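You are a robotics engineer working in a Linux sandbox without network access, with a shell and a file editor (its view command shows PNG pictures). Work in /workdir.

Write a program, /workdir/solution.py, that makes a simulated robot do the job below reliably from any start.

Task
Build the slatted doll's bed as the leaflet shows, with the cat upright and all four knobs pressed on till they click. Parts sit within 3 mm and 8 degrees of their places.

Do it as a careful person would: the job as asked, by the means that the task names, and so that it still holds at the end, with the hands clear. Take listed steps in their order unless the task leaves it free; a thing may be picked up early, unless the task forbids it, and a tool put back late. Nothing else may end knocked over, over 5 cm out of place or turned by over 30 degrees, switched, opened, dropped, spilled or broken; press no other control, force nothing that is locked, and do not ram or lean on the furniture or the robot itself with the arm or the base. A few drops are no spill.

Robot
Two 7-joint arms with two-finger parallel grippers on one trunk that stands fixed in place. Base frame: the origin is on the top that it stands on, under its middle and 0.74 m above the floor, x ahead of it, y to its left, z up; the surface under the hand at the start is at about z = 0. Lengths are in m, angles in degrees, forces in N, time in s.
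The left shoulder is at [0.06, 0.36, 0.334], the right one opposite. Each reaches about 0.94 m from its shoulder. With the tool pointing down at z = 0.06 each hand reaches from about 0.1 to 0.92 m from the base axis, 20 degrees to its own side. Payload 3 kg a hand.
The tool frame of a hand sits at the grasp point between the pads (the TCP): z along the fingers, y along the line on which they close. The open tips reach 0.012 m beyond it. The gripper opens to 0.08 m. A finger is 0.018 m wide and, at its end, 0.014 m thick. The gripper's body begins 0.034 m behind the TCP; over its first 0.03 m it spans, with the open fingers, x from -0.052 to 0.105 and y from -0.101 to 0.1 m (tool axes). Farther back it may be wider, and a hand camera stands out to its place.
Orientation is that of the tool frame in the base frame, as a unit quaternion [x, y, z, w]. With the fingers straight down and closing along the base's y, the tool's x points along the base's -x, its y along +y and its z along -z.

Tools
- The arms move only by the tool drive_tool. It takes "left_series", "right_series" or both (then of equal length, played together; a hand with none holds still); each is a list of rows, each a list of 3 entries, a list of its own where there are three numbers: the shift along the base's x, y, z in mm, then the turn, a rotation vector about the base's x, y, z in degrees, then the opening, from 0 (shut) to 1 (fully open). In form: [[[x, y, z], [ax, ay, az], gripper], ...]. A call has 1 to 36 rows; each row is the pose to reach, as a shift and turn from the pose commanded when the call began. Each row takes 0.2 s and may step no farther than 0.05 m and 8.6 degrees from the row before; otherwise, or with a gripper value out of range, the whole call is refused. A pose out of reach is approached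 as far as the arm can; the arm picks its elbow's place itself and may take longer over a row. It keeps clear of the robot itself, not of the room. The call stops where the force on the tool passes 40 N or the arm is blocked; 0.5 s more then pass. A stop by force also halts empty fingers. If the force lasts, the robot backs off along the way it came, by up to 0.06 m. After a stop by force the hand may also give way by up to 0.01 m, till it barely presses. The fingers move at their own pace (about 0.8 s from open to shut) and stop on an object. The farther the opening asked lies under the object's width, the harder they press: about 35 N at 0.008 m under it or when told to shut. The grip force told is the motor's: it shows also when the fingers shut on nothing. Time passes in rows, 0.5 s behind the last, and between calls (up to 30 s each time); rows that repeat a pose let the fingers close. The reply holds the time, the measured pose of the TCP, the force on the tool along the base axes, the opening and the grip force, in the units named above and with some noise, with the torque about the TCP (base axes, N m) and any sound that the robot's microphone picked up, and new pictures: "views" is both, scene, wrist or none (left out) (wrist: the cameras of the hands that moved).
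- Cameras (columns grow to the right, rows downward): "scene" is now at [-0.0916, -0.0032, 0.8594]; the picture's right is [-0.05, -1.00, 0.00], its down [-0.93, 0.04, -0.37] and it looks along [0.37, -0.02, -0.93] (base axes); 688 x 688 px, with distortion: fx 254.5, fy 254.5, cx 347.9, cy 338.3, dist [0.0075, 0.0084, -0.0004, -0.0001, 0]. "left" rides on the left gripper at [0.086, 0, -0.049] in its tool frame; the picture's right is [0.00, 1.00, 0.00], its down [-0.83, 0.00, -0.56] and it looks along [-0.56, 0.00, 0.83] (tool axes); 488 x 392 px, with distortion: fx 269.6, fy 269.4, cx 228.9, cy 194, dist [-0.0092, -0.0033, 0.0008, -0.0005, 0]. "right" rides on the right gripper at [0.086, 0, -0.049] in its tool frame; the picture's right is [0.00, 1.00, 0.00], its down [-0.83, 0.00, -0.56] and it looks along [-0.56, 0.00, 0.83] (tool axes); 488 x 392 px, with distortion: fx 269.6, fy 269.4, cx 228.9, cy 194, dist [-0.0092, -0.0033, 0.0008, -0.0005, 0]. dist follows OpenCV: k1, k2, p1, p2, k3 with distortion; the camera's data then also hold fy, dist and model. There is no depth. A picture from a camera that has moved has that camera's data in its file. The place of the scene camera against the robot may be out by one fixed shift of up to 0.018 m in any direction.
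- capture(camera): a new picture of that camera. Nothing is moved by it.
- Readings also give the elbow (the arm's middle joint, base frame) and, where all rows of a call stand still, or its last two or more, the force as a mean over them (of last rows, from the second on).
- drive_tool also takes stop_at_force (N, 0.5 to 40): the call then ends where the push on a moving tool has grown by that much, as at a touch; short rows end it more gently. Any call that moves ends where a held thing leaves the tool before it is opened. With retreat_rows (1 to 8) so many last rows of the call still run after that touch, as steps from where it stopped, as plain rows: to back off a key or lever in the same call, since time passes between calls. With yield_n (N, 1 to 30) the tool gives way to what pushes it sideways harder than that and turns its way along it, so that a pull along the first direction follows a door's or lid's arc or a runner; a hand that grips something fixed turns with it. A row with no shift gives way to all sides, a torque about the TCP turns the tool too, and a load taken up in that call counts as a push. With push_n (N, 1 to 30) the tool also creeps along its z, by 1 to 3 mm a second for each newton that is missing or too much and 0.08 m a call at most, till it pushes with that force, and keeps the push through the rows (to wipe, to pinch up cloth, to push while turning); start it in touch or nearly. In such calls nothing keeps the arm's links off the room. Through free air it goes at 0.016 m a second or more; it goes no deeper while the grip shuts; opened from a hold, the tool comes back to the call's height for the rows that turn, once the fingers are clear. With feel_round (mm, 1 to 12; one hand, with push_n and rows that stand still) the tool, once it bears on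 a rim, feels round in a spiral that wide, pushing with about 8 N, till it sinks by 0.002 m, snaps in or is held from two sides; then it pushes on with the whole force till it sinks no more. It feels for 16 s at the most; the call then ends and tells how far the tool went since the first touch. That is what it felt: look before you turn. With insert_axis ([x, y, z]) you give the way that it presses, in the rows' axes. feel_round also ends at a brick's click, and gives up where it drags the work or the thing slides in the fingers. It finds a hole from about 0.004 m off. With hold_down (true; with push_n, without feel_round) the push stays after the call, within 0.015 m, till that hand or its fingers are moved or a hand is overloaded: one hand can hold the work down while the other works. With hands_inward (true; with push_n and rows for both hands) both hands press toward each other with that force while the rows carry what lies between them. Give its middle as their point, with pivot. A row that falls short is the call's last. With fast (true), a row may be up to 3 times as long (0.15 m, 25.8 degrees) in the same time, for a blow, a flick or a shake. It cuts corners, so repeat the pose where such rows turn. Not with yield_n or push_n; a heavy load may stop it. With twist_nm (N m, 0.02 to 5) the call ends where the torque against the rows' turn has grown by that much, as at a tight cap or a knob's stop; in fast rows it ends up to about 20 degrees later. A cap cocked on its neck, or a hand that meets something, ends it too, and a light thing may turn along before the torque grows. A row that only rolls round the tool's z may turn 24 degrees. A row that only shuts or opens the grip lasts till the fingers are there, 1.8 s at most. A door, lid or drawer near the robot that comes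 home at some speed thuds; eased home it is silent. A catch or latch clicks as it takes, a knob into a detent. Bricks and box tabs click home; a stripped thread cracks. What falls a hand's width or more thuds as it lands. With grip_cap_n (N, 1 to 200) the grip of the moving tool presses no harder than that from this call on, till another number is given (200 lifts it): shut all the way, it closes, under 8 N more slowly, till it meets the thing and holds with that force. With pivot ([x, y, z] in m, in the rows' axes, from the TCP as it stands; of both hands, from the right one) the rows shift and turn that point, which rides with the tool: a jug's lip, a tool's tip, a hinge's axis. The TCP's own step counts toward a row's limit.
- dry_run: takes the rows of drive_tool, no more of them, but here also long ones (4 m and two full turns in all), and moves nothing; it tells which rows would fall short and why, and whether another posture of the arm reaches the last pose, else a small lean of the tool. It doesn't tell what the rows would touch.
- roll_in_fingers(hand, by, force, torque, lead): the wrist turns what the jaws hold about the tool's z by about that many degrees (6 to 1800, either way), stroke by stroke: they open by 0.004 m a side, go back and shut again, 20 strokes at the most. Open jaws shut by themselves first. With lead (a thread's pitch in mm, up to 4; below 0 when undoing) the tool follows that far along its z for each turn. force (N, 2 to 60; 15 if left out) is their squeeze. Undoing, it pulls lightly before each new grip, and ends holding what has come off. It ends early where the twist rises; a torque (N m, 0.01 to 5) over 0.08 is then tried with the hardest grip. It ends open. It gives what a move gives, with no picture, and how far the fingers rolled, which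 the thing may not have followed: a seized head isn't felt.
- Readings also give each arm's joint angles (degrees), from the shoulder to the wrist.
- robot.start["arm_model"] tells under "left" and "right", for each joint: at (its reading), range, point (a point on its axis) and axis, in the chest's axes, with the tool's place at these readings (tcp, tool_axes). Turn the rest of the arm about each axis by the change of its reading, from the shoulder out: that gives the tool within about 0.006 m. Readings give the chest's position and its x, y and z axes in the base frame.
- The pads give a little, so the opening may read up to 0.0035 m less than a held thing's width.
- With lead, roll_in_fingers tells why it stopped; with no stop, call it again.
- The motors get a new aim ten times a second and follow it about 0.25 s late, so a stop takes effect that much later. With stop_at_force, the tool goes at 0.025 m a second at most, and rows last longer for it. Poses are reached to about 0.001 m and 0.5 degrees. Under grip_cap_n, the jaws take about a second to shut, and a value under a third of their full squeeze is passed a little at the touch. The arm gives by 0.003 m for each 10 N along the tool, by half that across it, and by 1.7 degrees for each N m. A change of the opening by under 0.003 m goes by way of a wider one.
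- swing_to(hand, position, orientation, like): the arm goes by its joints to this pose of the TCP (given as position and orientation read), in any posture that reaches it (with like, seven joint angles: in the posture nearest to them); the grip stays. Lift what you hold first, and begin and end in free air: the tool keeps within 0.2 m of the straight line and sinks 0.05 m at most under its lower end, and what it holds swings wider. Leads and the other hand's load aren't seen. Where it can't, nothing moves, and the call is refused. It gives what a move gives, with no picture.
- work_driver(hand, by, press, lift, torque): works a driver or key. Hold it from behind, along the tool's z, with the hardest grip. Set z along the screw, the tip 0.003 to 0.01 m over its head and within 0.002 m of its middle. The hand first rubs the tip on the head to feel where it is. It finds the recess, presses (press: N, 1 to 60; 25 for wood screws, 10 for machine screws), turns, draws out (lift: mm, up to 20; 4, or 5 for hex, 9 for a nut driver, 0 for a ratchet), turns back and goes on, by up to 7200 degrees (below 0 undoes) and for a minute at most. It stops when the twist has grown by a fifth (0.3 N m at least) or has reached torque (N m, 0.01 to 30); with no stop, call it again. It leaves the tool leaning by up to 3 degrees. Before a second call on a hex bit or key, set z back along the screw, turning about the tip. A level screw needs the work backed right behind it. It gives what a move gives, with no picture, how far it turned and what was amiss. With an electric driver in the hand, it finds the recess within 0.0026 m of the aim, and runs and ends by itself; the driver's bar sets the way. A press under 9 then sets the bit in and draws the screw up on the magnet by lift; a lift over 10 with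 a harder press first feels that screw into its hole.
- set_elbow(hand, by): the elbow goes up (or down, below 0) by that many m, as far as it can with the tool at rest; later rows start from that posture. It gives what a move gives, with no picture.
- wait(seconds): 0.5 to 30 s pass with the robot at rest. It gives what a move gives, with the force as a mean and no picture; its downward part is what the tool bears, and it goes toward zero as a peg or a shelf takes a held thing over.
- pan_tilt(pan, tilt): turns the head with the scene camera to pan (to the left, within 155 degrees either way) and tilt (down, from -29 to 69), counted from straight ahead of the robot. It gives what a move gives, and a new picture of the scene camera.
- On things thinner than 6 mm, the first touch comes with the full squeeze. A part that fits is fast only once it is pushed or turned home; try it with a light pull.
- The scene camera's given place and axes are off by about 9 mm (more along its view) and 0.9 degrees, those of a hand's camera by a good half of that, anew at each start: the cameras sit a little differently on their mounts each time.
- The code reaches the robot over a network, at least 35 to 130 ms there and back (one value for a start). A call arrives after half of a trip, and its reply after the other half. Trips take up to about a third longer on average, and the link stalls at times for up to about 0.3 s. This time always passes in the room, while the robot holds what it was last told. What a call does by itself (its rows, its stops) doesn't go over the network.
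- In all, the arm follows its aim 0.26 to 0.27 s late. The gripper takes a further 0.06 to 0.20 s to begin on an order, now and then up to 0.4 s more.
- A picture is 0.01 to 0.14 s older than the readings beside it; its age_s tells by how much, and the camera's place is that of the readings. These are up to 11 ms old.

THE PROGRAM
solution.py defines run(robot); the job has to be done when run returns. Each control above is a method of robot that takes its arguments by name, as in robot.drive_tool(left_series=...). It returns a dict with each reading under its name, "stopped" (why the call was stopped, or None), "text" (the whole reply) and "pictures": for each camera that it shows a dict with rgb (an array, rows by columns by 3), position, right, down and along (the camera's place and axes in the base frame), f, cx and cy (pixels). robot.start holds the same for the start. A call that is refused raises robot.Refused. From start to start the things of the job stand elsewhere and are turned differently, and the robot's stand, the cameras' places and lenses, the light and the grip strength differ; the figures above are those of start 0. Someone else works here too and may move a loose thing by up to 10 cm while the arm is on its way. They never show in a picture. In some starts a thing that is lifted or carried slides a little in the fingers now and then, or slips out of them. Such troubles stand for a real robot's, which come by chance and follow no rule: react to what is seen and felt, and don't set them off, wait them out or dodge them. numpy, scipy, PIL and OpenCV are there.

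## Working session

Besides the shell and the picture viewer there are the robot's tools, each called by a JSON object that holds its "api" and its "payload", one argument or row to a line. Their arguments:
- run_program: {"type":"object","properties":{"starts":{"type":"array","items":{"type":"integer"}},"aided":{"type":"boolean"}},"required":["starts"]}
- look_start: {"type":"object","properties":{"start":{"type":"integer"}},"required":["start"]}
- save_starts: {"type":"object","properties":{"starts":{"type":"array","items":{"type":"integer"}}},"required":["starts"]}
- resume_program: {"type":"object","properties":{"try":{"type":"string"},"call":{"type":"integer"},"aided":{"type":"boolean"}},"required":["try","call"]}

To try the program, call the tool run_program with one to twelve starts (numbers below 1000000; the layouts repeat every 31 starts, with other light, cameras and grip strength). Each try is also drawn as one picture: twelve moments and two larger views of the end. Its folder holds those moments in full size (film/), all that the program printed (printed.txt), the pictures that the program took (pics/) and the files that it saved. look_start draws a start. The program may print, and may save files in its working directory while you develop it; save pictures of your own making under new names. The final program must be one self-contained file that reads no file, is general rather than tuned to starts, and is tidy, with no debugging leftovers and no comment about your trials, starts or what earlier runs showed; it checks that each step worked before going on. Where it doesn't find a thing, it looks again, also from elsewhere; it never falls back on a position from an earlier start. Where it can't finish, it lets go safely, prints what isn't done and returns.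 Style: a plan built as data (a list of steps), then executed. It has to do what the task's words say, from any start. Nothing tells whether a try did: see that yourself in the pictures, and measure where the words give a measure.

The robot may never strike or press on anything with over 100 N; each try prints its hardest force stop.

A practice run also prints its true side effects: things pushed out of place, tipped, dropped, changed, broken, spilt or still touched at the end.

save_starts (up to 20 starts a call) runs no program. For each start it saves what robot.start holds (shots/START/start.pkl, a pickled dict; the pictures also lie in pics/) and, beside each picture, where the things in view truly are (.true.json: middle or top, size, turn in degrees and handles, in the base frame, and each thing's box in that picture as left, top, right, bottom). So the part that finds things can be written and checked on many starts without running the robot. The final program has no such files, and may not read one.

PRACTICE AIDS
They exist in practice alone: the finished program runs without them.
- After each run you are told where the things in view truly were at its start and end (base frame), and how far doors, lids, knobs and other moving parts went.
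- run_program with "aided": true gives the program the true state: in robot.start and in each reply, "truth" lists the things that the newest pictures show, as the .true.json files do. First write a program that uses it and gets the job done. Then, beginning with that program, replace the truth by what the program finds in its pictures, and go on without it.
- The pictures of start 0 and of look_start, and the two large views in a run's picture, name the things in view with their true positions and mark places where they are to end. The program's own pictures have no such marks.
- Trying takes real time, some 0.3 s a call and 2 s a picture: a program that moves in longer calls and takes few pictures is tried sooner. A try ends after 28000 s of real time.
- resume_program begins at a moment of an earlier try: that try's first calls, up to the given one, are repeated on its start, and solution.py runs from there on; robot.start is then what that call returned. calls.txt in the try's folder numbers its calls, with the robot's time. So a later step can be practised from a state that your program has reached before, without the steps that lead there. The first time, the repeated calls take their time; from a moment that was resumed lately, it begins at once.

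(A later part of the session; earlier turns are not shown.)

```bash
cd /workdir && cat src/e_view.py src/f_reach.py
```

```text
# ---------------------------------------------------------------- pictures and fitting shapes to them

TO_LINEAR = ((np.arange(256) / 255) ** 2.2).astype(np.float32)


PAINTS = {"orange": [((0.76, -1.8, 0), (0.38, 0.9, 9))], "pale": [((0.37, -0.55, 0.3), (0.17, 0.25, 1.5))],
          "brown": [((0.68, -0.5, -0.8), (0.2, 0.3, 1.5))], "purple": [((0.47, 0.65, 0), (0.35, 0.35, 9))],
          "pink": [((1.05, 0.22, 0), (0.45, 0.25, 9))], "table": [((0, 0, 0), (0.24, 0.3, 9))],
          "white": [((0.13, -0.09, 1.0), (0.2, 0.2, 0.8)), ((0.29, -0.19, 0.2), (0.17, 0.17, 0.65))]}


class Camera:
    """What has been learnt of a camera: how it sits on its mount, and the tint that the table has in it."""

    def __init__(self):
        self.mount_error, self.tints = np.zeros(6), []


class View:
    """A picture from a hand's camera. What is learnt of that camera later on applies to it as well."""

    def __init__(self, picture, source, tool, body):
        axes = Rotation.from_matrix(np.array([picture["right"], picture["down"], picture["along"]]).T).as_matrix()
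        self.lens, self.source, self.body = picture, source, body
        self.light = TO_LINEAR[picture["rgb"]]
        self.tool = pose(tool[:3, 3], axes @ MOUNT[:3, :3].T)
        self.nominal = self.tool @ MOUNT
        if self.nominal[2, 3] > 0.33:
            source.tints.append(np.median(self.log_colours()[:260:4, ::4].reshape(-1, 3), 0))

    @property
    def camera(self):
        return self.nominal @ twist(self.source.mount_error)

    def log_colours(self):
        """Per pixel the logarithms of red to green, of blue to green and of the brightness."""
        mix = np.float32([[1, -1, 0], [0, -1, 1], [1 / 3] * 3])
        return cv2.transform(np.log(cv2.GaussianBlur(self.light, (0, 0), 0.8) + 0.003), mix)

    def colours(self):
        """The same, as differences from the table round about, which takes out the light and the camera's cast."""
        colours = self.log_colours()
        small, tint = colours[4::8, 4::8].copy(), np.median(self.source.tints, 0).astype(np.float32)
        table = np.zeros_like(small) + np.float32([tint[0], tint[1], np.median(small[..., 2])])
        width = min(0.05 * self.lens["f"] / self.nominal[2, 3] / 8, 12)
        for spread in ((0.17, 0.2, 9), (0.1, 0.12, 0.5), (0.08, 0.1, 0.35)):
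            weight = np.exp(-0.5 * (((small - table) / np.float32(spread)) ** 2).sum(2, keepdims=True))
            table = ((cv2.GaussianBlur(small * weight, (0, 0), width) + 0.01 * table)
                     / (cv2.GaussianBlur(weight, (0, 0), width)[..., None] + 0.01))
        return colours - cv2.resize(table, colours.shape[1::-1])

    def uncovered(self, boxes):
        """A mask of the pixels that show neither these boxes nor the robot."""
        boxes, mask = boxes + self.body, np.ones(self.light.shape[:2], np.float32)
        own = CORNERS[:, None] * boxes.half[:, None, None] + boxes.skin[:, None, None, None] * STAR
        where = inverse(self.camera) @ boxes.where
        for seen in own.reshape(len(boxes), -1, 3) @ where[:, :3, :3].transpose(0, 2, 1) + where[:, None, :3, 3]:
            if seen[:, 2].max() > 0.01:
                pixels = seen[:, :2] / np.maximum(seen[:, 2:], 0.01) * self.lens["f"] + [self.lens["cx"], self.lens["cy"]]
                cv2.fillConvexPoly(mask, cv2.convexHull(pixels.round().astype(np.int32)), 0)
        return mask

    def edge_field(self):
        """Per pixel, the doubled angle across the edge there as a vector: about 1 long on an edge of any contrast."""
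        soft = cv2.GaussianBlur(np.log(self.light + 0.01), (0, 0), 0.7)
        across, down = (cv2.Scharr(soft, -1, *way, scale=1 / 32) for way in ((1, 0), (0, 1)))
        xx, yy, xy = (across * across).sum(2), (down * down).sum(2), (across * down).sum(2)
        level = 1.6 * cv2.GaussianBlur(xx + yy, (0, 0), 1.6) + 4 * np.median(xx + yy) + 0.001
        return np.dstack([xx - yy, 2 * xy]) / level[..., None]

    def project(self, points, camera=None):
        """Pixels of points in the base frame; far outside the picture for points that it can't show."""
        seen = apply(inverse(self.camera if camera is None else camera), points)
        depth = np.maximum(seen[..., 2], 0.005)
        a, b = np.clip(seen[..., 0] / depth, -2, 2), np.clip(seen[..., 1] / depth, -2, 2)
        a = np.where(seen[..., 2] > 0.005, a, 2.0)
        k1, k2, p1, p2 = self.lens["dist"][:4]
        r2 = a * a + b * b
        bulge = 1 + k1 * r2 + k2 * r2 * r2
        u = self.lens["f"] * (a * bulge + 2 * p1 * a * b + p2 * (r2 + 2 * a * a)) + self.lens["cx"]
        v = self.lens["fy"] * (b * bulge + p1 * (r2 + 2 * b * b) + 2 * p2 * a * b) + self.lens["cy"]
        return np.stack([u, v], -1)

    def inside(self, pixels, border=2):
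        height, width = self.light.shape[:2]
        return ((pixels >= border) & (pixels < [width - 1 - border, height - 1 - border])).all(-1)


def likeness(colours, paint):
    """How much colours, as differences from the table's, look like a paint: from 0 to 1."""
    misses = [(((colours - middle) / spread) ** 2).sum(-1) for middle, spread in np.float32(PAINTS[paint])]
    return 1 / (1 + np.min(misses, 0) ** 3)


def sample(image, pixels, method=cv2.INTER_LINEAR):
    """The image's values at a two-dimensional array of pixels."""
    pixels = pixels.astype(np.float32)
    return cv2.remap(image, pixels[..., 0], pixels[..., 1], method, borderMode=cv2.BORDER_REPLICATE)


def visible_edges(view, shape, at, blockers, spacing=3.0):
    """Edge points (in the shape's axes) that the view shows, their pixels and their normals in the picture."""
    eye = view.camera[:3, 3]
    own_eye = apply(inverse(at), eye)
    points, tangents = shape.edges(own_eye, view.lens["f"], spacing)
    world = apply(at, points)
    pixels = view.project(world)
    run = view.project(apply(at, points + 1e-4 * tangents)) - pixels
    keep = view.inside(pixels) & (np.abs(run).max(1) > 0)
    keep[keep] = ~hidden(points[keep], own_eye, shape.cores, -0.4 * MM)
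    keep[keep] = ~hidden(world[keep], eye, view.body + blockers, 0.7 * MM)
    run = unit(run[keep])
    return points[keep], pixels[keep], np.stack([-run[:, 1], run[:, 0]], 1)


def contrast_across(view, pixels, normals, reach):
    """The change of colour at quarter pixels along each normal, up to reach to both sides."""
    steps = np.arange(-reach - 1.0, reach + 1.01, 0.25)
    lines = pixels[:, None] + steps[None, :, None] * normals[:, None]
    along = normals[:, None, ::-1] * [1, -1]
    profile = sum(sample(view.light, lines + k * along, cv2.INTER_CUBIC) for k in (-1, 0, 1)) / 3
    profile /= np.sqrt(np.maximum(profile.mean(1, keepdims=True), 0) + 0.01)
    return steps[2:-2], np.linalg.norm(profile[:, 4:] - profile[:, :-4], axis=2)


def match_edges(view, pixels, normals, reach):
    """How far along its normal each point's edge is in the picture, and how much that is worth (0 to 1)."""
    steps, change = contrast_across(view, pixels, normals, reach)
    middle = change[:, 2:-2]
    peaks = (middle >= change[:, 1:-3]) & (middle >= change[:, 3:-1])
    merit = peaks * np.sqrt(middle) * np.exp(-0.7 * (steps[2:-2] / reach) ** 2)
    rows, best = np.arange(len(pixels)), merit.argmax(1) + 2
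    before, top, after = change[rows, best - 2], change[rows, best], change[rows, best + 2]
    offset = steps[best] + np.clip(0.25 * (before - after) / np.minimum(before - 2 * top + after, -1e-6), -0.3, 0.3)
    return offset, np.clip((top - 0.015) / 0.06, 0, 1) * (merit.max(1) > 0)


def fit(model, spread, reaches=(3.0, 2.0, 1.5)):
    """Fits parameters, expected at zero with this spread, to the edges in pictures.

    model(values) lists (view, camera pose, shape, its pose, boxes in the way).
    Returns the values, their covariance and the share of the edges that the pictures bear out.
    """
    spread = np.array(spread, float)
    values, information, agreement = np.zeros(len(spread)), np.eye(len(spread)), 0.0
    for reach in reaches:
        matches = []
        for view, camera, shape, at, blockers in model(values * spread):
            seen_at = view.camera @ inverse(camera) @ at
            points, pixels, normals = visible_edges(view, shape, seen_at, blockers.moved(seen_at @ inverse(at)))
            offset, worth = match_edges(view, pixels, normals, reach) if len(points) else (np.zeros(0),) * 2
            matches.append((points, pixels + offset[:, None] * normals, normals, worth))
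        worth = np.concatenate([m[3] for m in matches])
        if worth.sum() < 6:
            return values * spread, np.diag(spread ** 2), 0.0

        def misses(x):
            return np.concatenate([((view.project(apply(at, points), camera) - aim) * normals).sum(1)
                                   for (view, camera, _, at, _), (points, aim, normals, _) in
                                   zip(model(x * spread), matches)])

        miss = misses(values)
        slopes = np.stack([misses(values + 1e-3 * e) - miss for e in np.eye(len(values))], 1) / 1e-3
        step = np.zeros(len(values))
        for scale in np.geomspace(reach / 2, reach / 5, 6):
            weight = worth / (1 + ((miss + slopes @ step) / scale) ** 2) ** 1.5
            information = (slopes.T * weight) @ slopes + np.eye(len(values))
            step = -np.linalg.solve(information, slopes.T @ (weight * miss) + values)
        values = values + step
        agreement = float((np.sqrt(worth) * (np.abs(miss + slopes @ step) < 0.8)).mean())
    return values * spread, np.linalg.inv(information) * np.outer(spread, spread), agreement


def search(views, shape, at, blockers, reach, turn_reach=0.0, step=None, doubt=8, plane=None):
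    """Slides and turns a shape in the x-y plane of a pose, by default the level; gives the pose that suits best.

    The score is a mean over the edge points in view and so many more (doubt) that count for nothing.
    """
    plane = shift(*apply(at, shape.middle)) if plane is None else plane
    pixel_sizes = [np.linalg.norm(view.nominal[:3, 3] - plane[:3, 3]) / view.lens["f"] for view in views]
    step = step or max(reach / 8, 0.6 * min(pixel_sizes))
    line = np.arange(-np.ceil(reach / step), np.ceil(reach / step) + 1) * step
    slides = np.stack(np.meshgrid(line, line), -1).reshape(-1, 2)
    lever = np.linalg.norm(apply(inverse(plane) @ at, shape.corners)[:, :2], axis=1).max()
    count = int(np.ceil(np.radians(turn_reach) * lever / (1.5 * step)))
    turned = [plane @ turn("z", angle) @ inverse(plane) @ at for angle in np.linspace(-turn_reach, turn_reach, 2 * count + 1)]
    total, counts = np.zeros((len(turned), len(slides))), np.full((len(turned), 1), doubt)
    for view, pixel in zip(views, pixel_sizes):
        field = None
        for k, candidate in enumerate(turned):
            points, pixels, normals = visible_edges(view, shape, candidate, blockers, max(2, shape.radius / pixel / 16))
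            if not len(points):
                continue
            if field is None:
                field = cv2.GaussianBlur(view.edge_field, (0, 0), max(0.3, 0.5 * step / pixel))
            world = apply(candidate, points)
            slopes = np.stack([view.project(world + 1e-3 * e) - pixels for e in plane[:3, :2].T], 1) / 1e-3
            doubled = np.stack([normals[:, 0] ** 2 - normals[:, 1] ** 2, 2 * normals[:, 0] * normals[:, 1]], 1)
            total[k] += np.einsum("psk,pk->s", sample(field, pixels[:, None] + slides @ slopes), np.float32(doubled))
            counts[k] += len(points)
    i, j = np.unravel_index((total / counts).argmax(), total.shape)
    return shift(*plane[:3, :2] @ slides[j]) @ turned[i], float(total[i, j] / counts[i, 0])


# ---------------------------------------------------------------- where an arm can be, and its ways

PARKED = np.array([-55.0, -35, 0, 125, 0, 90, -45])
ARM_MARGIN, BODY_MARGIN, TRAVEL_MARGIN = 0.012, 0.012, 0.015


def elbow_room(hand, tools):
    """How much nearer to the other shoulder the wrist could be, before the robot refuses to go there."""
    wrists = tools[..., :3, 3] - WRIST_TO_TOOL[2] * tools[..., :3, 2]
    return np.linalg.norm(wrists - SHOULDER[OTHER[hand]], axis=-1) - 0.29


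def parked_boxes(hand):
    return arm_boxes(hand, PARKED) + hand_boxes(0.08).moved(tool_pose(hand, PARKED))


class Arm:
    """One arm among obstacles, with the jaws at some opening and perhaps a load (boxes in the tool's axes)."""

    def __init__(self, hand, things, other_arm, opening=0.08, load=Boxes()):
        self.hand, self.things, self.opening, self.load = hand, things + TABLE, opening, load
        self.foreign = MAST + PEDESTAL.moved(shift(*SHOULDER[OTHER[hand]][:2])) + other_arm
        self.body = self.foreign + PEDESTAL.moved(shift(*SHOULDER[hand][:2]))

    def hand_room(self, tools):
        """For tool poses, the least room from the hand and its load to the things and to the robot's body."""
        tools = np.reshape(tools, (-1, 4, 4))
        boxes = (hand_boxes(self.opening) + self.load).moved(tools)
        return tuple(gaps(boxes, others).reshape(len(tools), -1).min(1) for others in (self.things, self.body))

    def links_room(self, joints):
        """For rows of joint angles, the least room that the links have beyond their margins."""
        poses = link_poses(self.hand, joints)
        rooms, around, palm = [elbow_room(self.hand, poses[:, 6])], self.things.grown(ARM_MARGIN), PALM + WRIST
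        for k, link in LINKS.items():
            others = around + (self.foreign if k < 4 else self.body).grown(BODY_MARGIN)
            rooms.append(gaps(link.moved(poses[:, k]), others, 0.001).reshape(-1, len(link)).min(1))
        for k in (0, 2):
            own = palm.moved(np.linalg.inv(poses[:, k]) @ poses[:, 6])
            rooms.append(gaps(own, LINKS[k].grown(BODY_MARGIN), 0.001).reshape(-1, len(palm)).min(1))
        return np.min(rooms, 0)

    def posture(self, tool, near=None, limit=12.0):
        """The easiest free posture for a tool pose and its strain; with near, one that is also close to that."""
        rows = postures(self.hand, tool, 3.0)
        costs = strain(rows) + (0 if near is None else (((rows - near) / 25) ** 2).sum(1))
        order = np.argsort(costs)[:(costs < limit).sum()]
        for some in (order[:1], order[1:40:3]):
            free = some[self.links_room(rows[some]) > 0] if len(some) else some
            if len(free):
                return rows[free[0]], float(costs[free[0]])
        return None, np.inf

    def column(self, tool, joints, rise):
        """Postures along a straight shift of the tool, 3 cm apart at most, or None where the arm can't follow."""
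        rows = [joints]
        count = int(np.ceil(np.linalg.norm(rise) / 0.03))
        for k in range(1, count + 1):
            rows.append(self.posture(shift(*np.multiply(rise, k / count)) @ tool, rows[-1], 26.0)[0])
            if rows[-1] is None or np.abs(rows[-1] - rows[-2]).max() > 25:
                return None
        return rows

    def clear(self, start, end):
        """Whether the even turn of all joints from one posture to another is free. Where an end has less room than
        the margins ask for, the room has to grow on the way from there."""
        rows = np.linspace(start, end, int(np.abs(end - start) @ [0.8, 0.8, 0.5, 0.5, 0.3, 0.3, 0.15] / 1.2) + 3)
        tools = link_poses(self.hand, rows)[:, 6]
        gone = np.append(0, np.linalg.norm(np.diff(tools[:, :3, 3], axis=0), axis=1).cumsum())

        def enough(room):
            return (room >= np.minimum(0, np.minimum(room[0] + gone / 10, room[-1] + (gone[-1] - gone) / 10) - 0.002)).all()

        things, body = self.hand_room(tools)
        return enough(things - TRAVEL_MARGIN) and enough(body - BODY_MARGIN) and enough(self.links_room(rows))

    def is_free(self, joints):
        things, body = self.hand_room(tool_pose(self.hand, joints))
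        return min(things[0] - TRAVEL_MARGIN, body[0] - BODY_MARGIN, self.links_room(joints)[0]) > 0

    def ladder(self, joints):
        """Postures that take the tool up from a posture in steps, as far as the arm gets."""
        rungs, tool = [joints], tool_pose(self.hand, joints)
        outward = unit((tool[:3, 3] - SHOULDER[self.hand]) * [1, 1, 0])
        while tool[2, 3] < 0.42 and len(rungs) < 9:
            for aside, up in ((0, 0.06), (0.04, 0.06), (-0.04, 0.06), (0.05, 0.02), (-0.05, 0.02)):
                higher = shift(*(outward * aside + [0, 0, up])) @ tool
                rung = self.posture(higher, rungs[-1], 45.0)[0]
                if rung is not None and self.clear(rungs[-1], rung):
                    rungs, tool = rungs + [rung], higher
                    break
            else:
                break
        return rungs

    def way(self, start, end, random, roundabout=False):
        """Postures to swing through, from the one after start to end; None if no free way is found."""
        if not roundabout and self.clear(start, end):
            return [end]
        up, down = self.ladder(start), self.ladder(end)
        pairs = sorted(itertools.product(range(len(up)), range(len(down))), key=lambda p: sum(p) + max(p))
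        for i, j in pairs[1:] * (not roundabout):
            if self.clear(up[i], down[j]):
                return self.straightened(up[:i + 1] + down[j::-1])
        for attempt in range(150):
            i, j = random.integers(len(up)), random.integers(len(down))
            via = up[i] + random.uniform() * (down[j] - up[i])
            via += random.uniform(0, 0.7) * (np.array([via[0], -15, 0, 105, 0, 70, via[6]]) - via)
            via = np.clip(via + random.normal(size=7) * (8 + attempt / 6), JOINT_LOW + 10, JOINT_HIGH - 10)
            if self.is_free(via) and self.clear(up[i], via) and self.clear(via, down[j]):
                return self.straightened(up[:i + 1] + [via]) + self.straightened([via] + down[j::-1])
        return None

    def straightened(self, rows):
        out, i = [], 0
        while i < len(rows) - 1:
            i = next(j for j in range(len(rows) - 1, i, -1) if j == i + 1 or self.clear(rows[i], rows[j]))
            out.append(rows[i])
        return out


def camera_pose(target, distance, azimuth, lean):
    """The tool pose from which its camera looks at a point: toward the azimuth, leaning from straight down."""
    camera = shift(*target) @ turn("z", azimuth) @ turn("y", -lean) @ DOWN @ turn("z", 90) @ shift(z=-distance)
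    return camera @ inverse(MOUNT)
```

```bash
cd /workdir && cat src/g_rig.py src/h_calibrate.py src/i_find.py
```

```text
# ---------------------------------------------------------------- driving the robot

class Dropped(Trouble):
    """What a hand held has left it."""


class Refusal(Trouble):
    """The robot would not carry out a call."""


class Rig:
    """The robot's calls, with the last readings and what each hand holds."""

    def __init__(self, robot):
        self.robot, self.reading = robot, robot.start
        self.jaws = {hand: min(self.width(hand), 0.08) for hand in HANDS}
        self.holding = dict.fromkeys(HANDS)
        self.cameras = {hand: Camera() for hand in HANDS}

    def tool(self, hand):
        return pose(self.reading[f"{hand}_position"], Rotation.from_quat(self.reading[f"{hand}_orientation"]).as_matrix())

    def joints(self, hand):
        return np.array(self.reading[f"{hand}_joint angles"], float)

    def width(self, hand):
        return float(self.reading[f"{hand}_grip_width"])

    def force(self, hand):
        return np.array(self.reading[f"{hand}_ft_force"], float)

    def boxes(self, hand):
        return arm_boxes(hand, self.joints(hand)) + hand_boxes(self.width(hand)).moved(self.tool(hand))

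    def heard(self, sound):
        return any(line.startswith("heard") and sound in line for line in self.reading["text"].splitlines())

    def call(self, name, **arguments):
        try:
            self.reading = getattr(self.robot, name)(**arguments)
        except self.robot.Refused as refusal:
            raise Refusal(f"{name} was refused: {refusal}") from None
        for hand, width in self.holding.items():
            if width is not None and self.width(hand) < width - max(0.003, 0.25 * width):
                self.holding[hand] = None
                raise Dropped(hand)
        return self.reading["stopped"]

    def view(self, hand):
        body = MAST + PEDESTALS + self.boxes(OTHER[hand]) + finger_boxes(self.width(hand)).moved(self.tool(hand))
        return View(self.robot.capture(camera=hand)["pictures"][hand], self.cameras[hand], self.tool(hand), body)

    def swing_to(self, hand, tool, like):
        stopped = self.call("swing_to", hand=hand, position=tool[:3, 3].tolist(),
                            orientation=Rotation.from_matrix(tool[:3, :3]).as_quat().tolist(), like=like.tolist())
        if stopped or apart(self.tool(hand), tool)[0] > 0.006:
            raise Trouble(f"the {hand} arm did not get there ({stopped})")

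    def swing(self, hand, joints, tool=None, splits=2):
        """Turns all joints evenly, in pieces short enough for the tool to go nearly straight."""
        start = self.joints(hand)
        points = link_poses(hand, np.linspace(start, joints, 9))[:, 6, :3, 3]
        bow = np.linalg.norm(points - np.linspace(points[0], points[-1], 9), axis=1).max()
        if bow < 0.12 and points[:, 2].min() > min(points[0, 2], points[-1, 2]) - 0.03:
            try:
                return self.swing_to(hand, tool_pose(hand, joints) if tool is None else tool, joints)
            except Refusal:
                if not splits:
                    raise
                splits -= 1
        self.swing(hand, (start + joints) / 2, None, splits)
        self.swing(hand, joints, tool, splits)

    def place_tool(self, hand, tool):
        """Goes to a pose close by: by a swing, which ends more exactly, or else by rows."""
        try:
            self.swing_to(hand, tool, self.joints(hand))
        except Refusal:
            step, spin = difference(self.tool(hand), tool)
            count = int(max(np.linalg.norm(step) / 0.01, np.linalg.norm(spin) / 4)) + 1
            shares = np.minimum(np.arange(1, count + 2) / count, 1)
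            self.rows(hand, np.outer(shares, step), np.outer(shares, spin))

    def rows(self, hand, shifts, turns=None, **options):
        """Plays shifts (m) and turns (degrees) from the pose at hand; tells why they were stopped, if they were."""
        turns = np.zeros((len(shifts), 3)) if turns is None else turns
        rows = [[(np.asarray(step) / MM).tolist(), np.asarray(spin, float).tolist(), self.jaws[hand] / 0.08]
                for step, spin in zip(shifts, turns)]
        return self.call("drive_tool", **{f"{hand}_series": rows}, **options)

    def slide(self, hand, offset, pace=0.012, **options):
        """Goes straight by an offset, at a pace in m per row."""
        count = int(np.clip(np.ceil(np.linalg.norm(offset) / pace), 1, 35))
        return self.rows(hand, np.outer(np.minimum(np.arange(1, count + 2) / count, 1), offset), **options)

    def set_jaws(self, hand, opening):
        self.jaws[hand] = float(np.clip(opening, 0, 0.08))
        if opening > 0:
            self.holding[hand] = None
        self.rows(hand, np.zeros((1, 3)))


# ---------------------------------------------------------------- calibrating the cameras on the bed frame

MOUNT_SPREAD = [0.003, 0.003, 0.006, 0.007, 0.007, 0.007]
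LEVEL_SPREAD = [0.004, 0.004, 0.05]


def on_level(at, values):
    """A pose slid over the level by two values and turned about its own upright by a third."""
    return shift(*values[:2]) @ pose(at[:3, 3], axes_about(2, values[2]) @ at[:3, :3])


def sight_frame(view, frame, blockers):
    """Where the frame seems to be in one picture, for a camera that may sit a centimetre off; and how sure that is."""
    away, score = unit(frame[:3, 3] - view.camera[:3, 3]), 0.0
    for depths, reach, turn_reach in ((np.arange(-3, 4) * 0.007, 0.02, 2.0), (np.arange(-2, 3) * 0.002, 0.003, 0.6)):
        frame, score = max((search([view], FRAME.shape, shift(*away * depth) @ frame, blockers, reach, turn_reach)
                            for depth in depths), key=lambda found: found[1])
    return frame, score


def calibrate(views, frame, blockers):
    """Finds how the cameras sit on their mounts, and the frame's pose, from pictures of the frame."""
    sightings = []
    for view in views:
        if len(visible_edges(view, FRAME.shape, frame, blockers, 12.0)[0]) > 25:
            seen_at, score = sight_frame(view, frame, blockers)
            points = visible_edges(view, FRAME.shape, seen_at, blockers, 12.0)[0]
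            if score > 0.3:
                sightings.append((view, points, view.project(apply(seen_at, points))))
    cameras = list(dict.fromkeys(view.source for view, _, _ in sightings))
    if not cameras:
        return frame, 0.0
    spread = np.array(LEVEL_SPREAD + MOUNT_SPREAD * len(cameras))
    guess = np.zeros(len(spread))

    def model(values):
        errors = dict(zip(cameras, (guess + values)[3:].reshape(-1, 6)))
        return [(view, view.nominal @ twist(errors[view.source]), FRAME.shape, on_level(frame, guess + values), blockers)
                for view, _, _ in sightings]

    def misses(scaled):
        return np.concatenate([scaled * 3] + [
            (view.project(apply(at, points), camera) - pixels).ravel()
            for (view, camera, _, at, _), (_, points, pixels) in zip(model(scaled * spread), sightings)])

    guess = spread * least_squares(misses, guess, loss="soft_l1").x
    values, covariance, agreement = fit(model, spread, (3.0, 2.0, 1.5, 1.5))
    for camera, error in zip(cameras, (guess + values)[3:].reshape(-1, 6)):
        camera.mount_error = error
    return on_level(frame, guess + values), agreement


# ---------------------------------------------------------------- finding things in pictures

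CELL = 0.0025
WHOLE_TABLE = np.array([[-0.1, -0.85], [0.75, 1.1]])
LIKELY, SURE = 0.42, 0.62


def overhead(views, paint, height, region, blockers):
    """A map of a level: how much of the paint the pictures show at each cell, and how many of them show the cell."""
    xs, ys = (np.arange(low, high, CELL) for low, high in region.T)
    votes, count = np.zeros((2, len(xs), len(ys)), np.float32)
    corners = np.stack(np.meshgrid(region[0, 0] + CELL * (np.arange(len(xs) // 4 + 1) * 4 + 1.5),
                                   region[0, 1] + CELL * (np.arange(len(ys) // 4 + 1) * 4 + 1.5), height,
                                   indexing="ij"), -1)[:, :, 0]
    for view in views:
        pixels = cv2.resize(np.float32(view.project(corners)), None, fx=4, fy=4)[:len(xs), :len(ys)]
        shown = cv2.remap(view.uncovered(blockers), pixels, None, cv2.INTER_LINEAR)
        votes += shown * sample(likeness(view.colours, paint), pixels)
        count += shown
    return votes, count


def footprint(shape, at):
    """A mask of the cells that a shape covers from above, about its middle."""
    size = int(shape.radius / CELL) + 5
    mask = np.zeros((2 * size + 1,) * 2, np.uint8)
    pieces = shape.hulls or np.split(shape.corners, len(shape.boxes))
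    for piece in pieces:
        cells = ((piece - shape.middle) @ at[:2, :3].T / CELL + size)[:, ::-1]
        cv2.fillConvexPoly(mask, cv2.convexHull((cells * 16).astype(np.int32)), 1, shift=4)
    return mask


def proposals(views, kind, rest, region, blockers, most):
    """The poses, in one way of resting, at which patches of the kind's paint have its outline: a list for each."""
    middle = apply(rest, kind.shape.middle)
    votes, count = overhead(views, kind.paint, middle[2] + 0.2 * (middle[2] - rest_height(kind, rest)), region, blockers)
    share = votes / (count + 0.6)
    lever = np.linalg.norm((apply(rest, kind.shape.corners) - middle)[:, :2], axis=1).max()
    period = 360 / kind.alike if abs(rest[2, 2]) > 0.9 else 360
    yaws = np.arange(0, period, min(30.0, np.degrees(0.011 / lever)))
    best, best_yaw = np.zeros((2,) + share.shape, np.float32)
    for yaw in yaws:
        mask = footprint(kind.shape, turn("z", yaw) @ rest)
        inner = cv2.erode(mask, np.ones((2, 2))) if mask.sum() > 60 else mask
        ring = cv2.dilate(mask, np.ones((7, 7))) - cv2.dilate(mask, np.ones((3, 3)))
        match = cv2.filter2D(share, -1, np.float32(inner / inner.sum() - 0.8 * ring / ring.sum()))
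        best_yaw[match > best] = yaw
        best = np.maximum(best, match)
    cells = np.argwhere((best == ndimage.maximum_filter(best, 9)) & (best > max(0.15, 0.25 * best.max())))
    cells = sorted(cells, key=lambda cell: -best[tuple(cell)])[:most]
    flips = (0, 180) if period > 180 else (0,)
    return [[shift(*region[0] + CELL * cell) @ turn("z", best_yaw[tuple(cell)] + flip) @ shift(*-middle[:2]) @ rest
             for flip in flips] for cell in cells]


def rest_height(kind, at):
    return apply(at, np.concatenate(kind.shape.hulls or [kind.shape.corners]))[:, 2].min()


def paint_share(views, kind, at, blockers):
    """How much of a thing that the pictures can show has its paint, and how many pictures' worth they show."""
    cores = kind.shape.cores
    sizes = cores.half.prod(1)
    random = np.random.default_rng(0)
    which = random.choice(len(cores), 60, p=sizes / sizes.sum())
    points = apply(at, cores.where[which, :3, 3] + random.uniform(-1, 1, (60, 3)) * np.maximum(cores.half[which] - 0.002, 0))
    shares = [np.zeros(0)]
    for view in views:
        pixels = view.project(points)
        shown = view.inside(pixels) & ~hidden(points, view.camera[:3, 3], view.body + blockers)
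        shares.append(likeness(sample(view.colours, pixels[None])[0], kind.paint)[shown])
    shares = np.concatenate(shares)
    return float(shares.sum() / (len(shares) + 3)), len(shares) / len(points)


def best_views(views, kind, at, blockers, most=4):
    """The pictures that show most of a thing's edges, for its size in them."""
    worth = [len(visible_edges(view, kind.shape, at, blockers, 4.0)[0]) for view in views]
    return [views[k] for k in np.argsort(worth)[::-1][:most] if worth[k] >= 4]


def follow(views, kind, at, blockers, reach=0.006, turn_reach=6.0):
    """Fixes a resting thing that is about at a pose. Gives its pose and how well the pictures bear it out (0 to 1)."""
    views = best_views(views, kind, at, blockers)
    if not views:
        return at, 0.0
    turns = turn_reach > 0 and (kind.alike < ROUND or abs(at[2, 2]) < 0.9)
    at = search(views, kind.shape, at, blockers, reach, turn_reach * turns)[0]
    spread = np.multiply(LEVEL_SPREAD, [1, 1, max(turns, 1e-3)])
    values, _, agreement = fit(lambda v: [(view, view.camera, kind.shape, on_level(at, v), blockers) for view in views], spread)
    at = on_level(at, values)
    painted, shown = paint_share(views, kind, at, blockers)
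    outline = search(views, kind.shape, at, blockers, 0.0)[1]
    print('   ', kind.name, at[:2, 3].round(3), round(at[2, 2], 1), 'agree %.2f outline %.2f paint %.2f shown %.1f' % (agreement, outline, painted, shown)) if VERBOSE > 1 else 0  #DEV
    return at, (agreement + outline) / 2 * min(1.0, 0.3 + painted) * min(1.0, 0.65 + shown / 4)


def track_frame(views, at, blockers):
    """The frame's pose from close by, where it was last seen or a few millimetres off; and how sure that is."""
    def fitted(start, reaches):
        values, _, agreement = fit(lambda v: [(view, view.camera, FRAME.shape, on_level(start, v), blockers)
                                              for view in views], [0.002, 0.002, 0.005], reaches)
        return on_level(start, values), agreement

    found = fitted(at, (4.0, 2.5, 1.5))
    if found[1] < 0.8:
        slid = search(views, FRAME.shape, at, blockers, 0.009, 4.0)[0]
        found = max(found, fitted(slid, (3.0, 2.0, 1.5)), key=lambda item: item[1])
    return found


def find(views, kind, blockers, region=WHOLE_TABLE, wanted=1, least=LIKELY):
    """The likeliest poses of so many things of a kind, as (score, pose)."""
    found = []
    for rest in kind.rests:
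        for guesses in proposals(views, kind, rest, region, blockers, wanted + 4):
            for guess in guesses:
                lever = np.linalg.norm(np.ptp(apply(guess, kind.shape.corners)[:, :2], axis=0)) / 2
                at, score = follow(views, kind, guess, blockers, 0.006, min(45.0, np.degrees(0.014 / lever)))
                found = distinct(kind, found + [(score, at)])
            if sum(score > SURE for score, _ in found) >= wanted:
                return found[:wanted]
    return [(score, at) for score, at in found[:wanted] if score > least]


def distinct(kind, found):
    """The surest first, and none that takes the room of a surer one."""
    kept, cores = [], kind.shape.cores
    for score, at in sorted(found, key=lambda item: -item[0]):
        if all(gaps(cores.moved(at), cores.moved(other)).min() > -0.002 for _, other in kept):
            kept.append((score, at))
    return kept


def find_leaflets(views):
    """The leaflets that stand along the far side of the table."""
    def best(at, *reaches):
        some = best_views(views, LEAFLET, at, Boxes(), 4)
        return search(some, LEAFLET.shape, at, Boxes(), *reaches, doubt=100) if some else (at, 0.0)

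    def apart_from(found, distance):
        kept = []
        for at, score in sorted(found, key=lambda item: -item[1]):
            if all(np.abs(at[:2, 3] - other[:2, 3]).max() > distance for other, _ in kept):
                kept.append((at, score))
        return kept

    rough = [best(shift(x, y), 0.055, 5.0, 0.007) for x in (0.47, 0.56, 0.65) for y in np.arange(-0.9, 1.0, 0.1)]
    exact = [best(at, 0.014, 2.0, 0.002) for at, _ in apart_from(rough, 0.015)[:12]]
    print('leaflets', [(at[:2, 3].round(3).tolist(), round(score, 2)) for at, score in apart_from(exact, 0.015)[:6]]) if VERBOSE else 0  #DEV
    return [at for at, score in apart_from(exact, 0.4) if score > 0.25]


def find_clutter(views, known):
    """Boxes over whatever else lies on the table: low ones over narrow patches, tall ones over wide patches."""
    region = np.array([[0.0, WHOLE_TABLE[0, 1]], [0.7, WHOLE_TABLE[1, 1]]])
    votes, count = overhead(views, "table", 0.015, region, known.grown(0.002))
    mask = cv2.morphologyEx(np.uint8((votes < 0.25 * count) & (count > 0.9)), cv2.MORPH_OPEN, np.ones((3, 3)))
    labels, count = ndimage.label(mask)
    inset = ndimage.distance_transform_edt(mask) * CELL
    patches, boxes = [np.argwhere(labels == k + 1) for k in range(count)], Boxes()
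    while patches:
        cells = patches.pop()
        middle, size, angle = cv2.minAreaRect(np.float32(cells))
        if len(cells) < 0.7 * size[0] * size[1] and min(size) * CELL > 0.03:
            along = cells[:, np.ptp(cells, axis=0).argmax()]
            patches += [cells[along <= along.mean()], cells[along > along.mean()]]
            continue
        height = 0.17 if inset[tuple(cells.T)].max() > 0.025 else 0.032
        at = shift(*region[0] + CELL * np.array(middle), height / 2) @ turn("z", angle)
        is_shadow = gaps(Boxes(at, (0, 0, height / 2)), known)[0] < 0.018 and min(size) * CELL < 0.025
        if not is_shadow:
            boxes += Boxes(at, ((size[0] + 1) * CELL / 2, (size[1] + 1) * CELL / 2, height / 2))
    return boxes
```

```bash
cd /workdir && cat src/j_bench.py src/k_grasp.py src/l_eyes.py
```

```text
# ---------------------------------------------------------------- what is known of the work top

KIT = {PANEL: 1, TALL_POST: 2, SLAT: 4, HEAD_RAIL: 1, LATH: 5, FOOT_RAIL: 1, SHORT_POST: 2, CAP: 2, BALL: 2}


class Thing:
    """A thing at a pose. One that stands in a socket of the holder can't be turned much against it."""

    def __init__(self, kind, at, in_holder=False):
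        self.kind, self.at, self.in_holder = kind, at, in_holder
        self.is_free = self.is_askew = False

    def followed(self, views, blockers, reach):
        """Its pose as the pictures show it, if it is still about where it was, and how well they bear that out."""
        return follow(views, self.kind, self.at, blockers, reach, 0.0 if self.in_holder and self.kind is not PANEL else 4.0)

    @property
    def boxes(self):
        return self.kind.shape.boxes.moved(self.at)

    @property
    def middle(self):
        return apply(self.at, self.kind.shape.middle)


class Bench:
    """The frame with the parts built into it (posed in its axes), the loose parts, and all else on the table."""

    def __init__(self):
        self.frame, self.holder, self.leaflets = None, None, []
        self.built, self.loose, self.clutter, self.bounds = [], [], Boxes(), Boxes()

    def known(self, *left_out):
        def boxes(things):
            return joined(thing.boxes for thing in things if thing and thing not in left_out)

        standing = boxes([self.frame, self.holder] + self.leaflets + self.loose)
        return standing + boxes(self.built).moved(self.frame.at) if self.frame else standing

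    def obstacles(self, *left_out):
        return self.known(*left_out) + self.clutter + self.bounds

    def parts(self, kind):
        return [part for part in self.loose if part.kind is kind]

    def open_seats(self, step):
        return [seat for seat in step.seats if all(part.at is not seat for part in self.built)]

    def lacking(self, kind):
        return KIT[kind] - sum(part.kind is kind for part in self.built + self.loose)

    def find_holder(self, views):
        """The holder is taken the way round in which its sockets hold the most."""
        def filled(at):
            return sum(paint_share(views, kind, at @ socket, Boxes())[0] for kind in SOCKETS for socket in SOCKETS[kind])

        guesses = sum(proposals(views, HOLDER, HOLDER.rests[0], WHOLE_TABLE, self.known(), 3), [])
        if guesses:
            at = max(guesses, key=filled)
            content = joined(kind.shape.boxes.moved(at @ socket) for kind in SOCKETS for socket in SOCKETS[kind])
            at, score = follow(views, HOLDER, at, self.known() + content, 0.012, 5.0)
            print('holder', round(score, 2), round(filled(at), 1)) if VERBOSE else 0  #DEV
            self.holder = Thing(HOLDER, at) if score > 0.3 else None

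    def find_in_holder(self, views):
        expected = [Thing(kind, self.holder.at @ socket, True) for kind in SOCKETS for socket in SOCKETS[kind]]
        for part in expected:
            others = self.known() + joined(other.boxes for other in expected if other is not part)
            if self.lacking(part.kind) and all(np.linalg.norm(part.middle - o.middle) > 0.02 for o in self.loose):
                at, score = part.followed(views, others, 0.003)
                print(part.kind.name, round(score, 2), (at - part.at)[:2, 3] * 1e3) if VERBOSE else 0  #DEV
                if score > LIKELY:
                    self.loose.append(Thing(part.kind, at, True))

    def find_loose(self, views, kind, region=WHOLE_TABLE):
        """Adds the parts of a kind that are lacking, as far as the pictures show them."""
        if self.lacking(kind):
            found = find(views, kind, self.known(), region, self.lacking(kind))
            print(kind.name, [(round(float(s), 2), round(a[2, 2])) for s, a in found]) if VERBOSE else 0  #DEV
            self.loose += [Thing(kind, at) for _, at in found]

    def update(self, views, region):
        """Brings up to date whatever these pictures show, and looks in a region for the parts that are lacking."""
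        for thing in [self.frame, self.holder] + self.loose:
            others = self.known(thing)
            if thing and paint_share(views, thing.kind, thing.at, others)[1] > 0.7:
                at, score = thing.followed(views, others, 0.004)
                if score > LIKELY:
                    thing.at = at
                elif thing in self.loose:
                    self.loose.remove(thing)
                else:
                    self.find_again(views, thing, region)
        for kind in KIT:
            self.find_loose(views, kind, region)
        self.clutter = self.clutter[gaps(self.clutter, joined(part.boxes for part in self.loose)) > 0]

    def find_again(self, views, thing, region):
        """Finds the frame or the holder after it was moved, taking it that it wasn't turned end for end."""
        others = joined(other.boxes for other in self.leaflets + self.loose)
        for _, at in find(views, thing.kind, others, region, least=0.3):
            thing.at = at if (at[:2, 0] @ thing.at[:2, 0]) > 0 else at @ turn("z", 180)
            if thing is self.holder:
                self.find_in_holder(views)

    def take_stock(self, views):
        self.leaflets = [Thing(LEAFLET, at) for at in find_leaflets(views)]
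        self.find_holder(views)
        if self.holder:
            self.find_in_holder(views)
        for kind in KIT:
            self.find_loose(views, kind)
        parts = joined(part.boxes for part in self.loose + [self.frame])
        self.leaflets = [leaflet for leaflet in self.leaflets if gaps(leaflet.boxes, parts).min() > -0.01]
        self.clutter = find_clutter(views, self.known())


# ---------------------------------------------------------------- choosing grips

HOLDS = {LATH: ((0, 0), (0, 2)), SLAT: ((0, 0), (0, 1)), PANEL: ((0, 0), (0, 2)), TALL_POST: ((1, 0),),
         SHORT_POST: ((1, 0),), HEAD_RAIL: ((0, 0), (0, 2)), FOOT_RAIL: ((0, 0), (0, 2)), BALL: ((1, 0),), CAP: ((0, 0),)}
ROUND_CONTACT = {BALL: box((-13, -2, 19), (13, 2, 23)), CAP: box((-12, -2, 0), (12, 2, 14.2))}
STEEPEST_LEAN = 66.0
FINGER_GAPS = (0.008, 0.005, 0.003, 0.0017)


class Grips:
    """Ways to hold a part: the tool's poses in its axes, the widths between the pads, and how poor each hold is."""

    def __init__(self, tools, widths, costs):
        self.tools, self.widths, self.costs = np.reshape(tools, (-1, 4, 4)), np.atleast_1d(widths), np.atleast_1d(costs)

    def __getitem__(self, index):
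        return Grips(self.tools[index], self.widths[index], self.costs[index])


def face_grips(kind, piece, axis):
    """The grips that close on one piece of a part along one of its axes."""
    contact = ROUND_CONTACT.get(kind, kind.shape.boxes[piece])
    middle, half, plane = contact.where[0, :3, 3], contact.half[0], [k for k in range(3) if k != axis]
    lines = []
    for k in range(3):
        step = np.clip(half[k] / 6, 0.0015, 0.008)
        count = int((half[k] + 0.006) / step) if k in plane else 0
        lines.append(np.arange(-count, count + 1) * step)
    spots = np.stack(np.meshgrid(*lines), -1).reshape(-1, 3)
    closing, first = np.eye(3)[axis], -np.eye(3)[plane[1]]
    tools, overlaps, offsets = [], [], []
    for spin in axes_about(axis, np.radians(np.arange(0, 360, 15))):
        axes = spin @ np.array([np.cross(closing, first), closing, first]).T
        pad = (PAD - PAD_MIDDLE) @ axes.T
        touch = np.clip((half[plane] - np.abs(spots[:, None, plane] + pad[:, plane])) / MM + 0.5, 0, 1).prod(2)
        tools += [pose(middle + spot - axes @ PAD_MIDDLE, axes) for spot in spots]
        overlaps.append(touch.sum(1))
        offsets.append(np.linalg.norm(touch @ pad, axis=1) / np.maximum(touch.sum(1), 1))
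    tools, overlap, offset = np.array(tools), np.concatenate(overlaps), np.concatenate(offsets)
    share = overlap / overlap.max()
    keep = share > 0.36
    keep[keep] = gaps(PALM.moved(tools[keep]), kind.shape.boxes, 0.004).reshape(-1, len(PALM)).min(1) > 0.002
    aside = np.linalg.norm((tools[:, :3, 3] + tools[:, :3, :3] @ PAD_MIDDLE)[:, :2], axis=1)
    costs = 5 * (1 - share) ** 2 + 40 * np.maximum(0, 0.52 - share) + (offset / 0.008) ** 2 + aside / 0.01 + 2.0 * (axis != 0)
    return Grips(tools[keep], np.full(keep.sum(), 2 * half[axis]), costs[keep])


@functools.cache
def grips_of(kind):
    faces = [face_grips(kind, piece, axis) for piece, axis in HOLDS[kind]]
    return Grips(*(np.concatenate([getattr(face, name) for face in faces]) for name in ("tools", "widths", "costs")))


class Stance:
    """How an arm meets a part at a pose: the tool's pose, the grip, the jaws' opening, and the posture above."""

    def __init__(self, hand, at, tool, grip, width, opening, above, rise):
        self.hand, self.at, self.tool, self.grip, self.width = hand, at, tool, grip, width
        self.opening, self.above, self.rise = opening, above, rise


class Site:
    """A pose at which one arm is to take up or set down a part, and what each grip costs there.

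    The costs start as low guesses, one for each grip, each turn that leaves the part alike and each cant: an angle
    by which the closing pads roll a lying part about its length. They are made exact as they come into question.
    """

    def __init__(self, arm, kind, at, grips, least_rise, ease, banned=(), cants=(0,)):
        self.arm, self.kind, self.grips, self.least_rise, self.ease = arm, kind, grips, least_rise, ease
        length, middle = "xyz"[np.ptp(kind.shape.corners, axis=0).argmax()], shift(*kind.shape.middle)
        rolls = np.array([middle @ turn(length, cant) @ inverse(middle) for cant in cants] * kind.alike)
        self.turns = np.array([at @ turn("z", 360 * k / kind.alike) for k in range(kind.alike) for _ in cants])
        self.tools = self.turns @ rolls @ grips.tools[:, None]
        self.top = apply(at, kind.shape.corners)[:, 2].max()
        self.costs = np.full(self.tools.shape[:2], np.inf)
        self.openings, self.stances = np.zeros(self.costs.shape), {}
        lean = np.degrees(np.arccos(np.clip(-self.tools[..., 2, 2], -1, 1)))
        slope = np.abs(self.tools[..., 2, :3])
        lowest = self.tools[..., 2, 3] - slope @ [0.009, 0.02, 0.012] - slope[..., 1] * grips.widths[:, None] / 2
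        usable = (lean < STEEPEST_LEAN) & (slope[..., 1] < 0.18) & (lowest > 0.0012)
        usable &= elbow_room(arm.hand, self.tools) > 0
        self.family = np.full(self.costs.shape, -1)
        keys = np.concatenate([self.tools[usable][:, :3, 1:3].reshape(-1, 6) * 20, self.tools[usable][:, :3, 3] / 0.06
                               - apply(at, kind.shape.middle) / 0.06], 1)
        self.family[usable] = np.unique(keys.round().astype(int), axis=0, return_inverse=True)[1].ravel()
        self.efforts = np.full(self.family.max() + 1, np.inf)
        for k in range(len(self.efforts)):
            members = self.family == k
            tool = self.tools[members][(grips.costs[:, None] + 0 * lean)[members].argmin()]
            if not any(distance < 0.05 and angle < 8 for distance, angle in (apart(tool, other) for other in banned)):
                self.efforts[k] = strain(postures(arm.hand, tool, 6.0)).min(initial=np.inf)
                self.costs[members] = self.efforts[k] + (lean[members] / 25) ** 2 + 12 * slope[members][:, 1]

    def rises(self, tools):
        return np.maximum(self.least_rise, self.top + 0.03 - tools[..., 2, 3])

    def check_room(self, cells):
        """Finds the widest opening that is free on the way down, for several grips at once."""
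        tools, widths = self.tools[cells], self.grips.widths[cells[0]]
        sweep = np.repeat(tools[:, None], 4, 1)
        sweep[..., 2, 3] += self.rises(tools)[:, None] * [0, 0.2, 0.55, 1]
        around = self.arm.things[self.arm.things.where[:, 2, 3] > -0.1]

        def room(boxes, others, poses=sweep):
            return gaps(boxes.moved(poses), others, 0.013).reshape(len(poses), -1).min(1)

        free = np.minimum(room(PALM + WRIST.grown(0.005), self.arm.things) - 0.002,
                          room(PALM + WRIST, self.arm.body) - BODY_MARGIN + 0.004)
        best = np.full(len(tools), -1.0)
        for gap, width in itertools.product(FINGER_GAPS, np.unique(widths)):
            some = (widths == width) & (free > 0) & (best < min(gap, self.ease)) & (width + 2 * gap <= 0.08)
            if some.any():
                fingers = finger_boxes(width + 2 * gap)
                least = np.minimum(np.minimum(room(fingers, around + self.arm.body, sweep[some]), gap), free[some])
                better = np.nonzero(some)[0][least > best[some]]
                self.openings[cells[0][better], cells[1][better]] = width + 2 * gap
                best[some] = np.maximum(best[some], least)
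        self.costs[cells] += np.where(best > 0.2 * self.ease, 4 * np.maximum(0, 1 - best / self.ease) ** 2, np.inf)

    def check_arm(self, cell):
        """Finds the arm's postures for one grip. Their strain counts for the grips that are much the same, too."""
        tool, rise, family = self.tools[cell], float(self.rises(self.tools[cell])), self.family[cell]
        joints = self.arm.posture(tool, limit=22.0)[0]
        column = None if joints is None else self.arm.column(tool, joints, (0, 0, rise))
        more = np.inf if column is None else max(0, strain(np.array(column)).max() - self.efforts[family])
        self.costs[self.family == family] += more
        self.efforts[family] += more
        if column is not None:
            self.stances[cell] = Stance(self.arm.hand, self.turns[cell[1]], tool, self.grips.tools[cell[0]],
                                        self.grips.widths[cell[0]], self.openings[cell], column[-1], rise)


def best_stances(sites, limit=30.0, extra=0.0):
    """The cost of the best grip that serves at all these sites, and its stance at each; or no stances."""
    grips = sites[0].grips
    while True:
        totals = grips.costs + extra + sum(site.costs.min(1) for site in sites)
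        order = np.argsort(totals)[:min(40, (totals < limit).sum())]
        if not len(order):
            return np.inf, None
        cells = [(int(order[0]), int(site.costs[order[0]].argmin())) for site in sites]
        rough = next((site for site, cell in zip(sites, cells) if not site.openings[cell]), None)
        unsure = next(((site, cell) for site, cell in zip(sites, cells) if cell not in site.stances), None)
        if rough:
            turns = rough.costs[order].argmin(1)
            new = rough.openings[order, turns] == 0
            rough.check_room((order[new], turns[new]))
        elif unsure:
            unsure[0].check_arm(unsure[1])
        else:
            return float(totals[order[0]]), [site.stances[cell] for site, cell in zip(sites, cells)]


# ---------------------------------------------------------------- moving about and looking

SURVEY = {"left": ((0.37, 0.1, 0, 15), (0.37, 0.4, 0, 15), (0.37, 0.7, 0, 15),
                   (0.28, 0.85, 180, 22), (0.28, 0.55, 180, 22), (0.28, 0.25, 180, 22)),
          "right": ((0.37, -0.5, 0, 15), (0.37, -0.2, 0, 15),
                    (0.28, -0.05, 180, 22), (0.28, -0.35, 180, 22), (0.28, -0.62, 180, 22))}
UNSEEN = box((-400, -2000, 0), (1200, 2000, 150)) + box((500, -2000, 0), (1200, 2000, 290))


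class Mover:
    """Takes the arms about among what is known, one at a time, and looks at things."""

    def __init__(self, robot):
        self.rig, self.bench = Rig(robot), Bench()
        self.held, self.random = dict.fromkeys(HANDS), np.random.default_rng(0)
        self.bench.clutter = UNSEEN

    def load(self, hand):
        return self.held[hand].boxes if self.held[hand] else Boxes()

    def arm(self, hand):
        other = OTHER[hand]
        return Arm(hand, self.bench.obstacles(), self.rig.boxes(other) + self.load(other).moved(self.rig.tool(other)),
                   self.rig.width(hand), self.load(hand))

    def lone_arm(self, hand):
        """The arm as it will stand once the other is parked."""
        return Arm(hand, self.bench.obstacles(), parked_boxes(OTHER[hand]), self.rig.width(hand), self.load(hand))

    def is_parked(self, hand):
        return np.abs(self.rig.joints(hand) - PARKED).max() < 8

    def travel(self, hand, joints, tool=None):
        """Swings to a posture on a free way; where the robot refuses one way, on another."""
        for attempt in range(4):
            way = self.arm(hand).way(self.rig.joints(hand), joints, self.random, attempt > 0)
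            if way is None:
                break
            try:
                for posture in way[:-1]:
                    self.rig.swing(hand, posture)
                return self.rig.swing(hand, joints, tool)
            except Refusal:
                note(" refused", end="")  #DEV
                continue
        raise Trouble(f"there is no free way for the {hand} arm")

    def park(self, hand):
        if not self.is_parked(hand):
            self.travel(hand, PARKED)

    def look(self, hand, target, distance, azimuths, lean=15.0):
        """A picture of a point from about such a place, or from the next best that the arm gets to; or None."""
        arm, options = self.lone_arm(hand), []
        for azimuth, turned, leaned, farther in itertools.product(
                np.atleast_1d(azimuths), (0, 25, -25, 50, -50), (0, 12, -12, 25, -25), (0, 0.05, 0.11)):
            tool = camera_pose(target, distance + farther, azimuth + turned, lean + leaned)
            options.append((abs(turned) / 15 + abs(leaned) / 10 + farther / 0.03, tool))
        costs, tools = (np.array(values) for values in zip(*options))
        free = np.minimum(*arm.hand_room(tools)) > 0.018
        blockers = arm.body + self.bench.known()[gaps(self.bench.known(), Boxes(shift(*target), (0, 0, 0))) > 0.004]
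        ranked = []
        for cost, tool in sorted(zip(costs[free], tools[free]), key=lambda item: item[0]):
            if len(ranked) >= 4 and cost > sorted(item[0] for item in ranked)[1]:
                break
            joints, effort = arm.posture(tool, limit=7.0)
            if joints is not None and not hidden(np.array([target]), (tool @ MOUNT)[:3, 3], blockers)[0]:
                ranked.append((cost + effort + np.abs(joints - self.rig.joints(hand)).max() / 90, joints))
        for _, joints in sorted(ranked, key=lambda item: item[0])[:4]:
            try:
                self.park(OTHER[hand])
                self.travel(hand, joints)
                return self.rig.view(hand)
            except Dropped:
                raise
            except Trouble as trouble:
                note("  look:", trouble)  #DEV
                continue
        return None

    def survey(self):
        """Looks the whole table over, calibrates both cameras on the frame, and takes stock of the parts."""
        rig, bench = self.rig, self.bench
        for hand in HANDS:
            rig.slide(hand, (0, 0, max(0.001, 0.37 - rig.tool(hand)[2, 3])), 0.04)
        views = [self.look(hand, (x, y, 0), 0.42 / np.cos(np.radians(lean)), azimuth, lean)
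                 for hand in HANDS for x, y, azimuth, lean in SURVEY[hand]]
        views = [view for view in views if view]
        found = find(views, FRAME, Boxes(), least=0.2)
        if not found:
            raise Trouble("the frame is nowhere to be seen")
        frame = calibrate(views, found[0][1], Boxes())[0]
        middle = apply(frame, (0, 0, FRAME_TOP * MM))
        close = [self.look(hand, middle, distance, azimuth, lean) for hand in HANDS[::-1]
                 for azimuth, distance, lean in ((0, 0.25, 12), (90, 0.21, 28), (180, 0.25, 12), (270, 0.21, 28))]
        views += [view for view in close if view]
        frame = calibrate(views, frame, Boxes())[0]
        frame = max((track_frame(views[-6:], at, Boxes()) for at in (frame, frame @ turn("z", 180))),
                    key=lambda found: found[1])[0]
        frame, agreement = calibrate(views, frame, Boxes())
        note("calibrated", round(agreement, 2), sum(view is not None for view in close), rig.reading["t"])  #DEV
        bench.frame = Thing(FRAME, frame)
        bench.take_stock(views)

    def review(self, hand, point, distance=0.3):
        """Looks at the surroundings of a point from opposite sides, and brings what is known of them up to date."""
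        point, views = np.array([point[0], point[1], 0.0]), []
        for eye in (hand, OTHER[hand]):
            for azimuth in (0, 180, 90, 270):
                if len(views) < 2:
                    views += filter(None, [self.look(eye, point, distance, azimuth)])
        if views:
            self.bench.update(views, point[:2] + np.array([[-1], [1]]) * 0.9 * distance)
```

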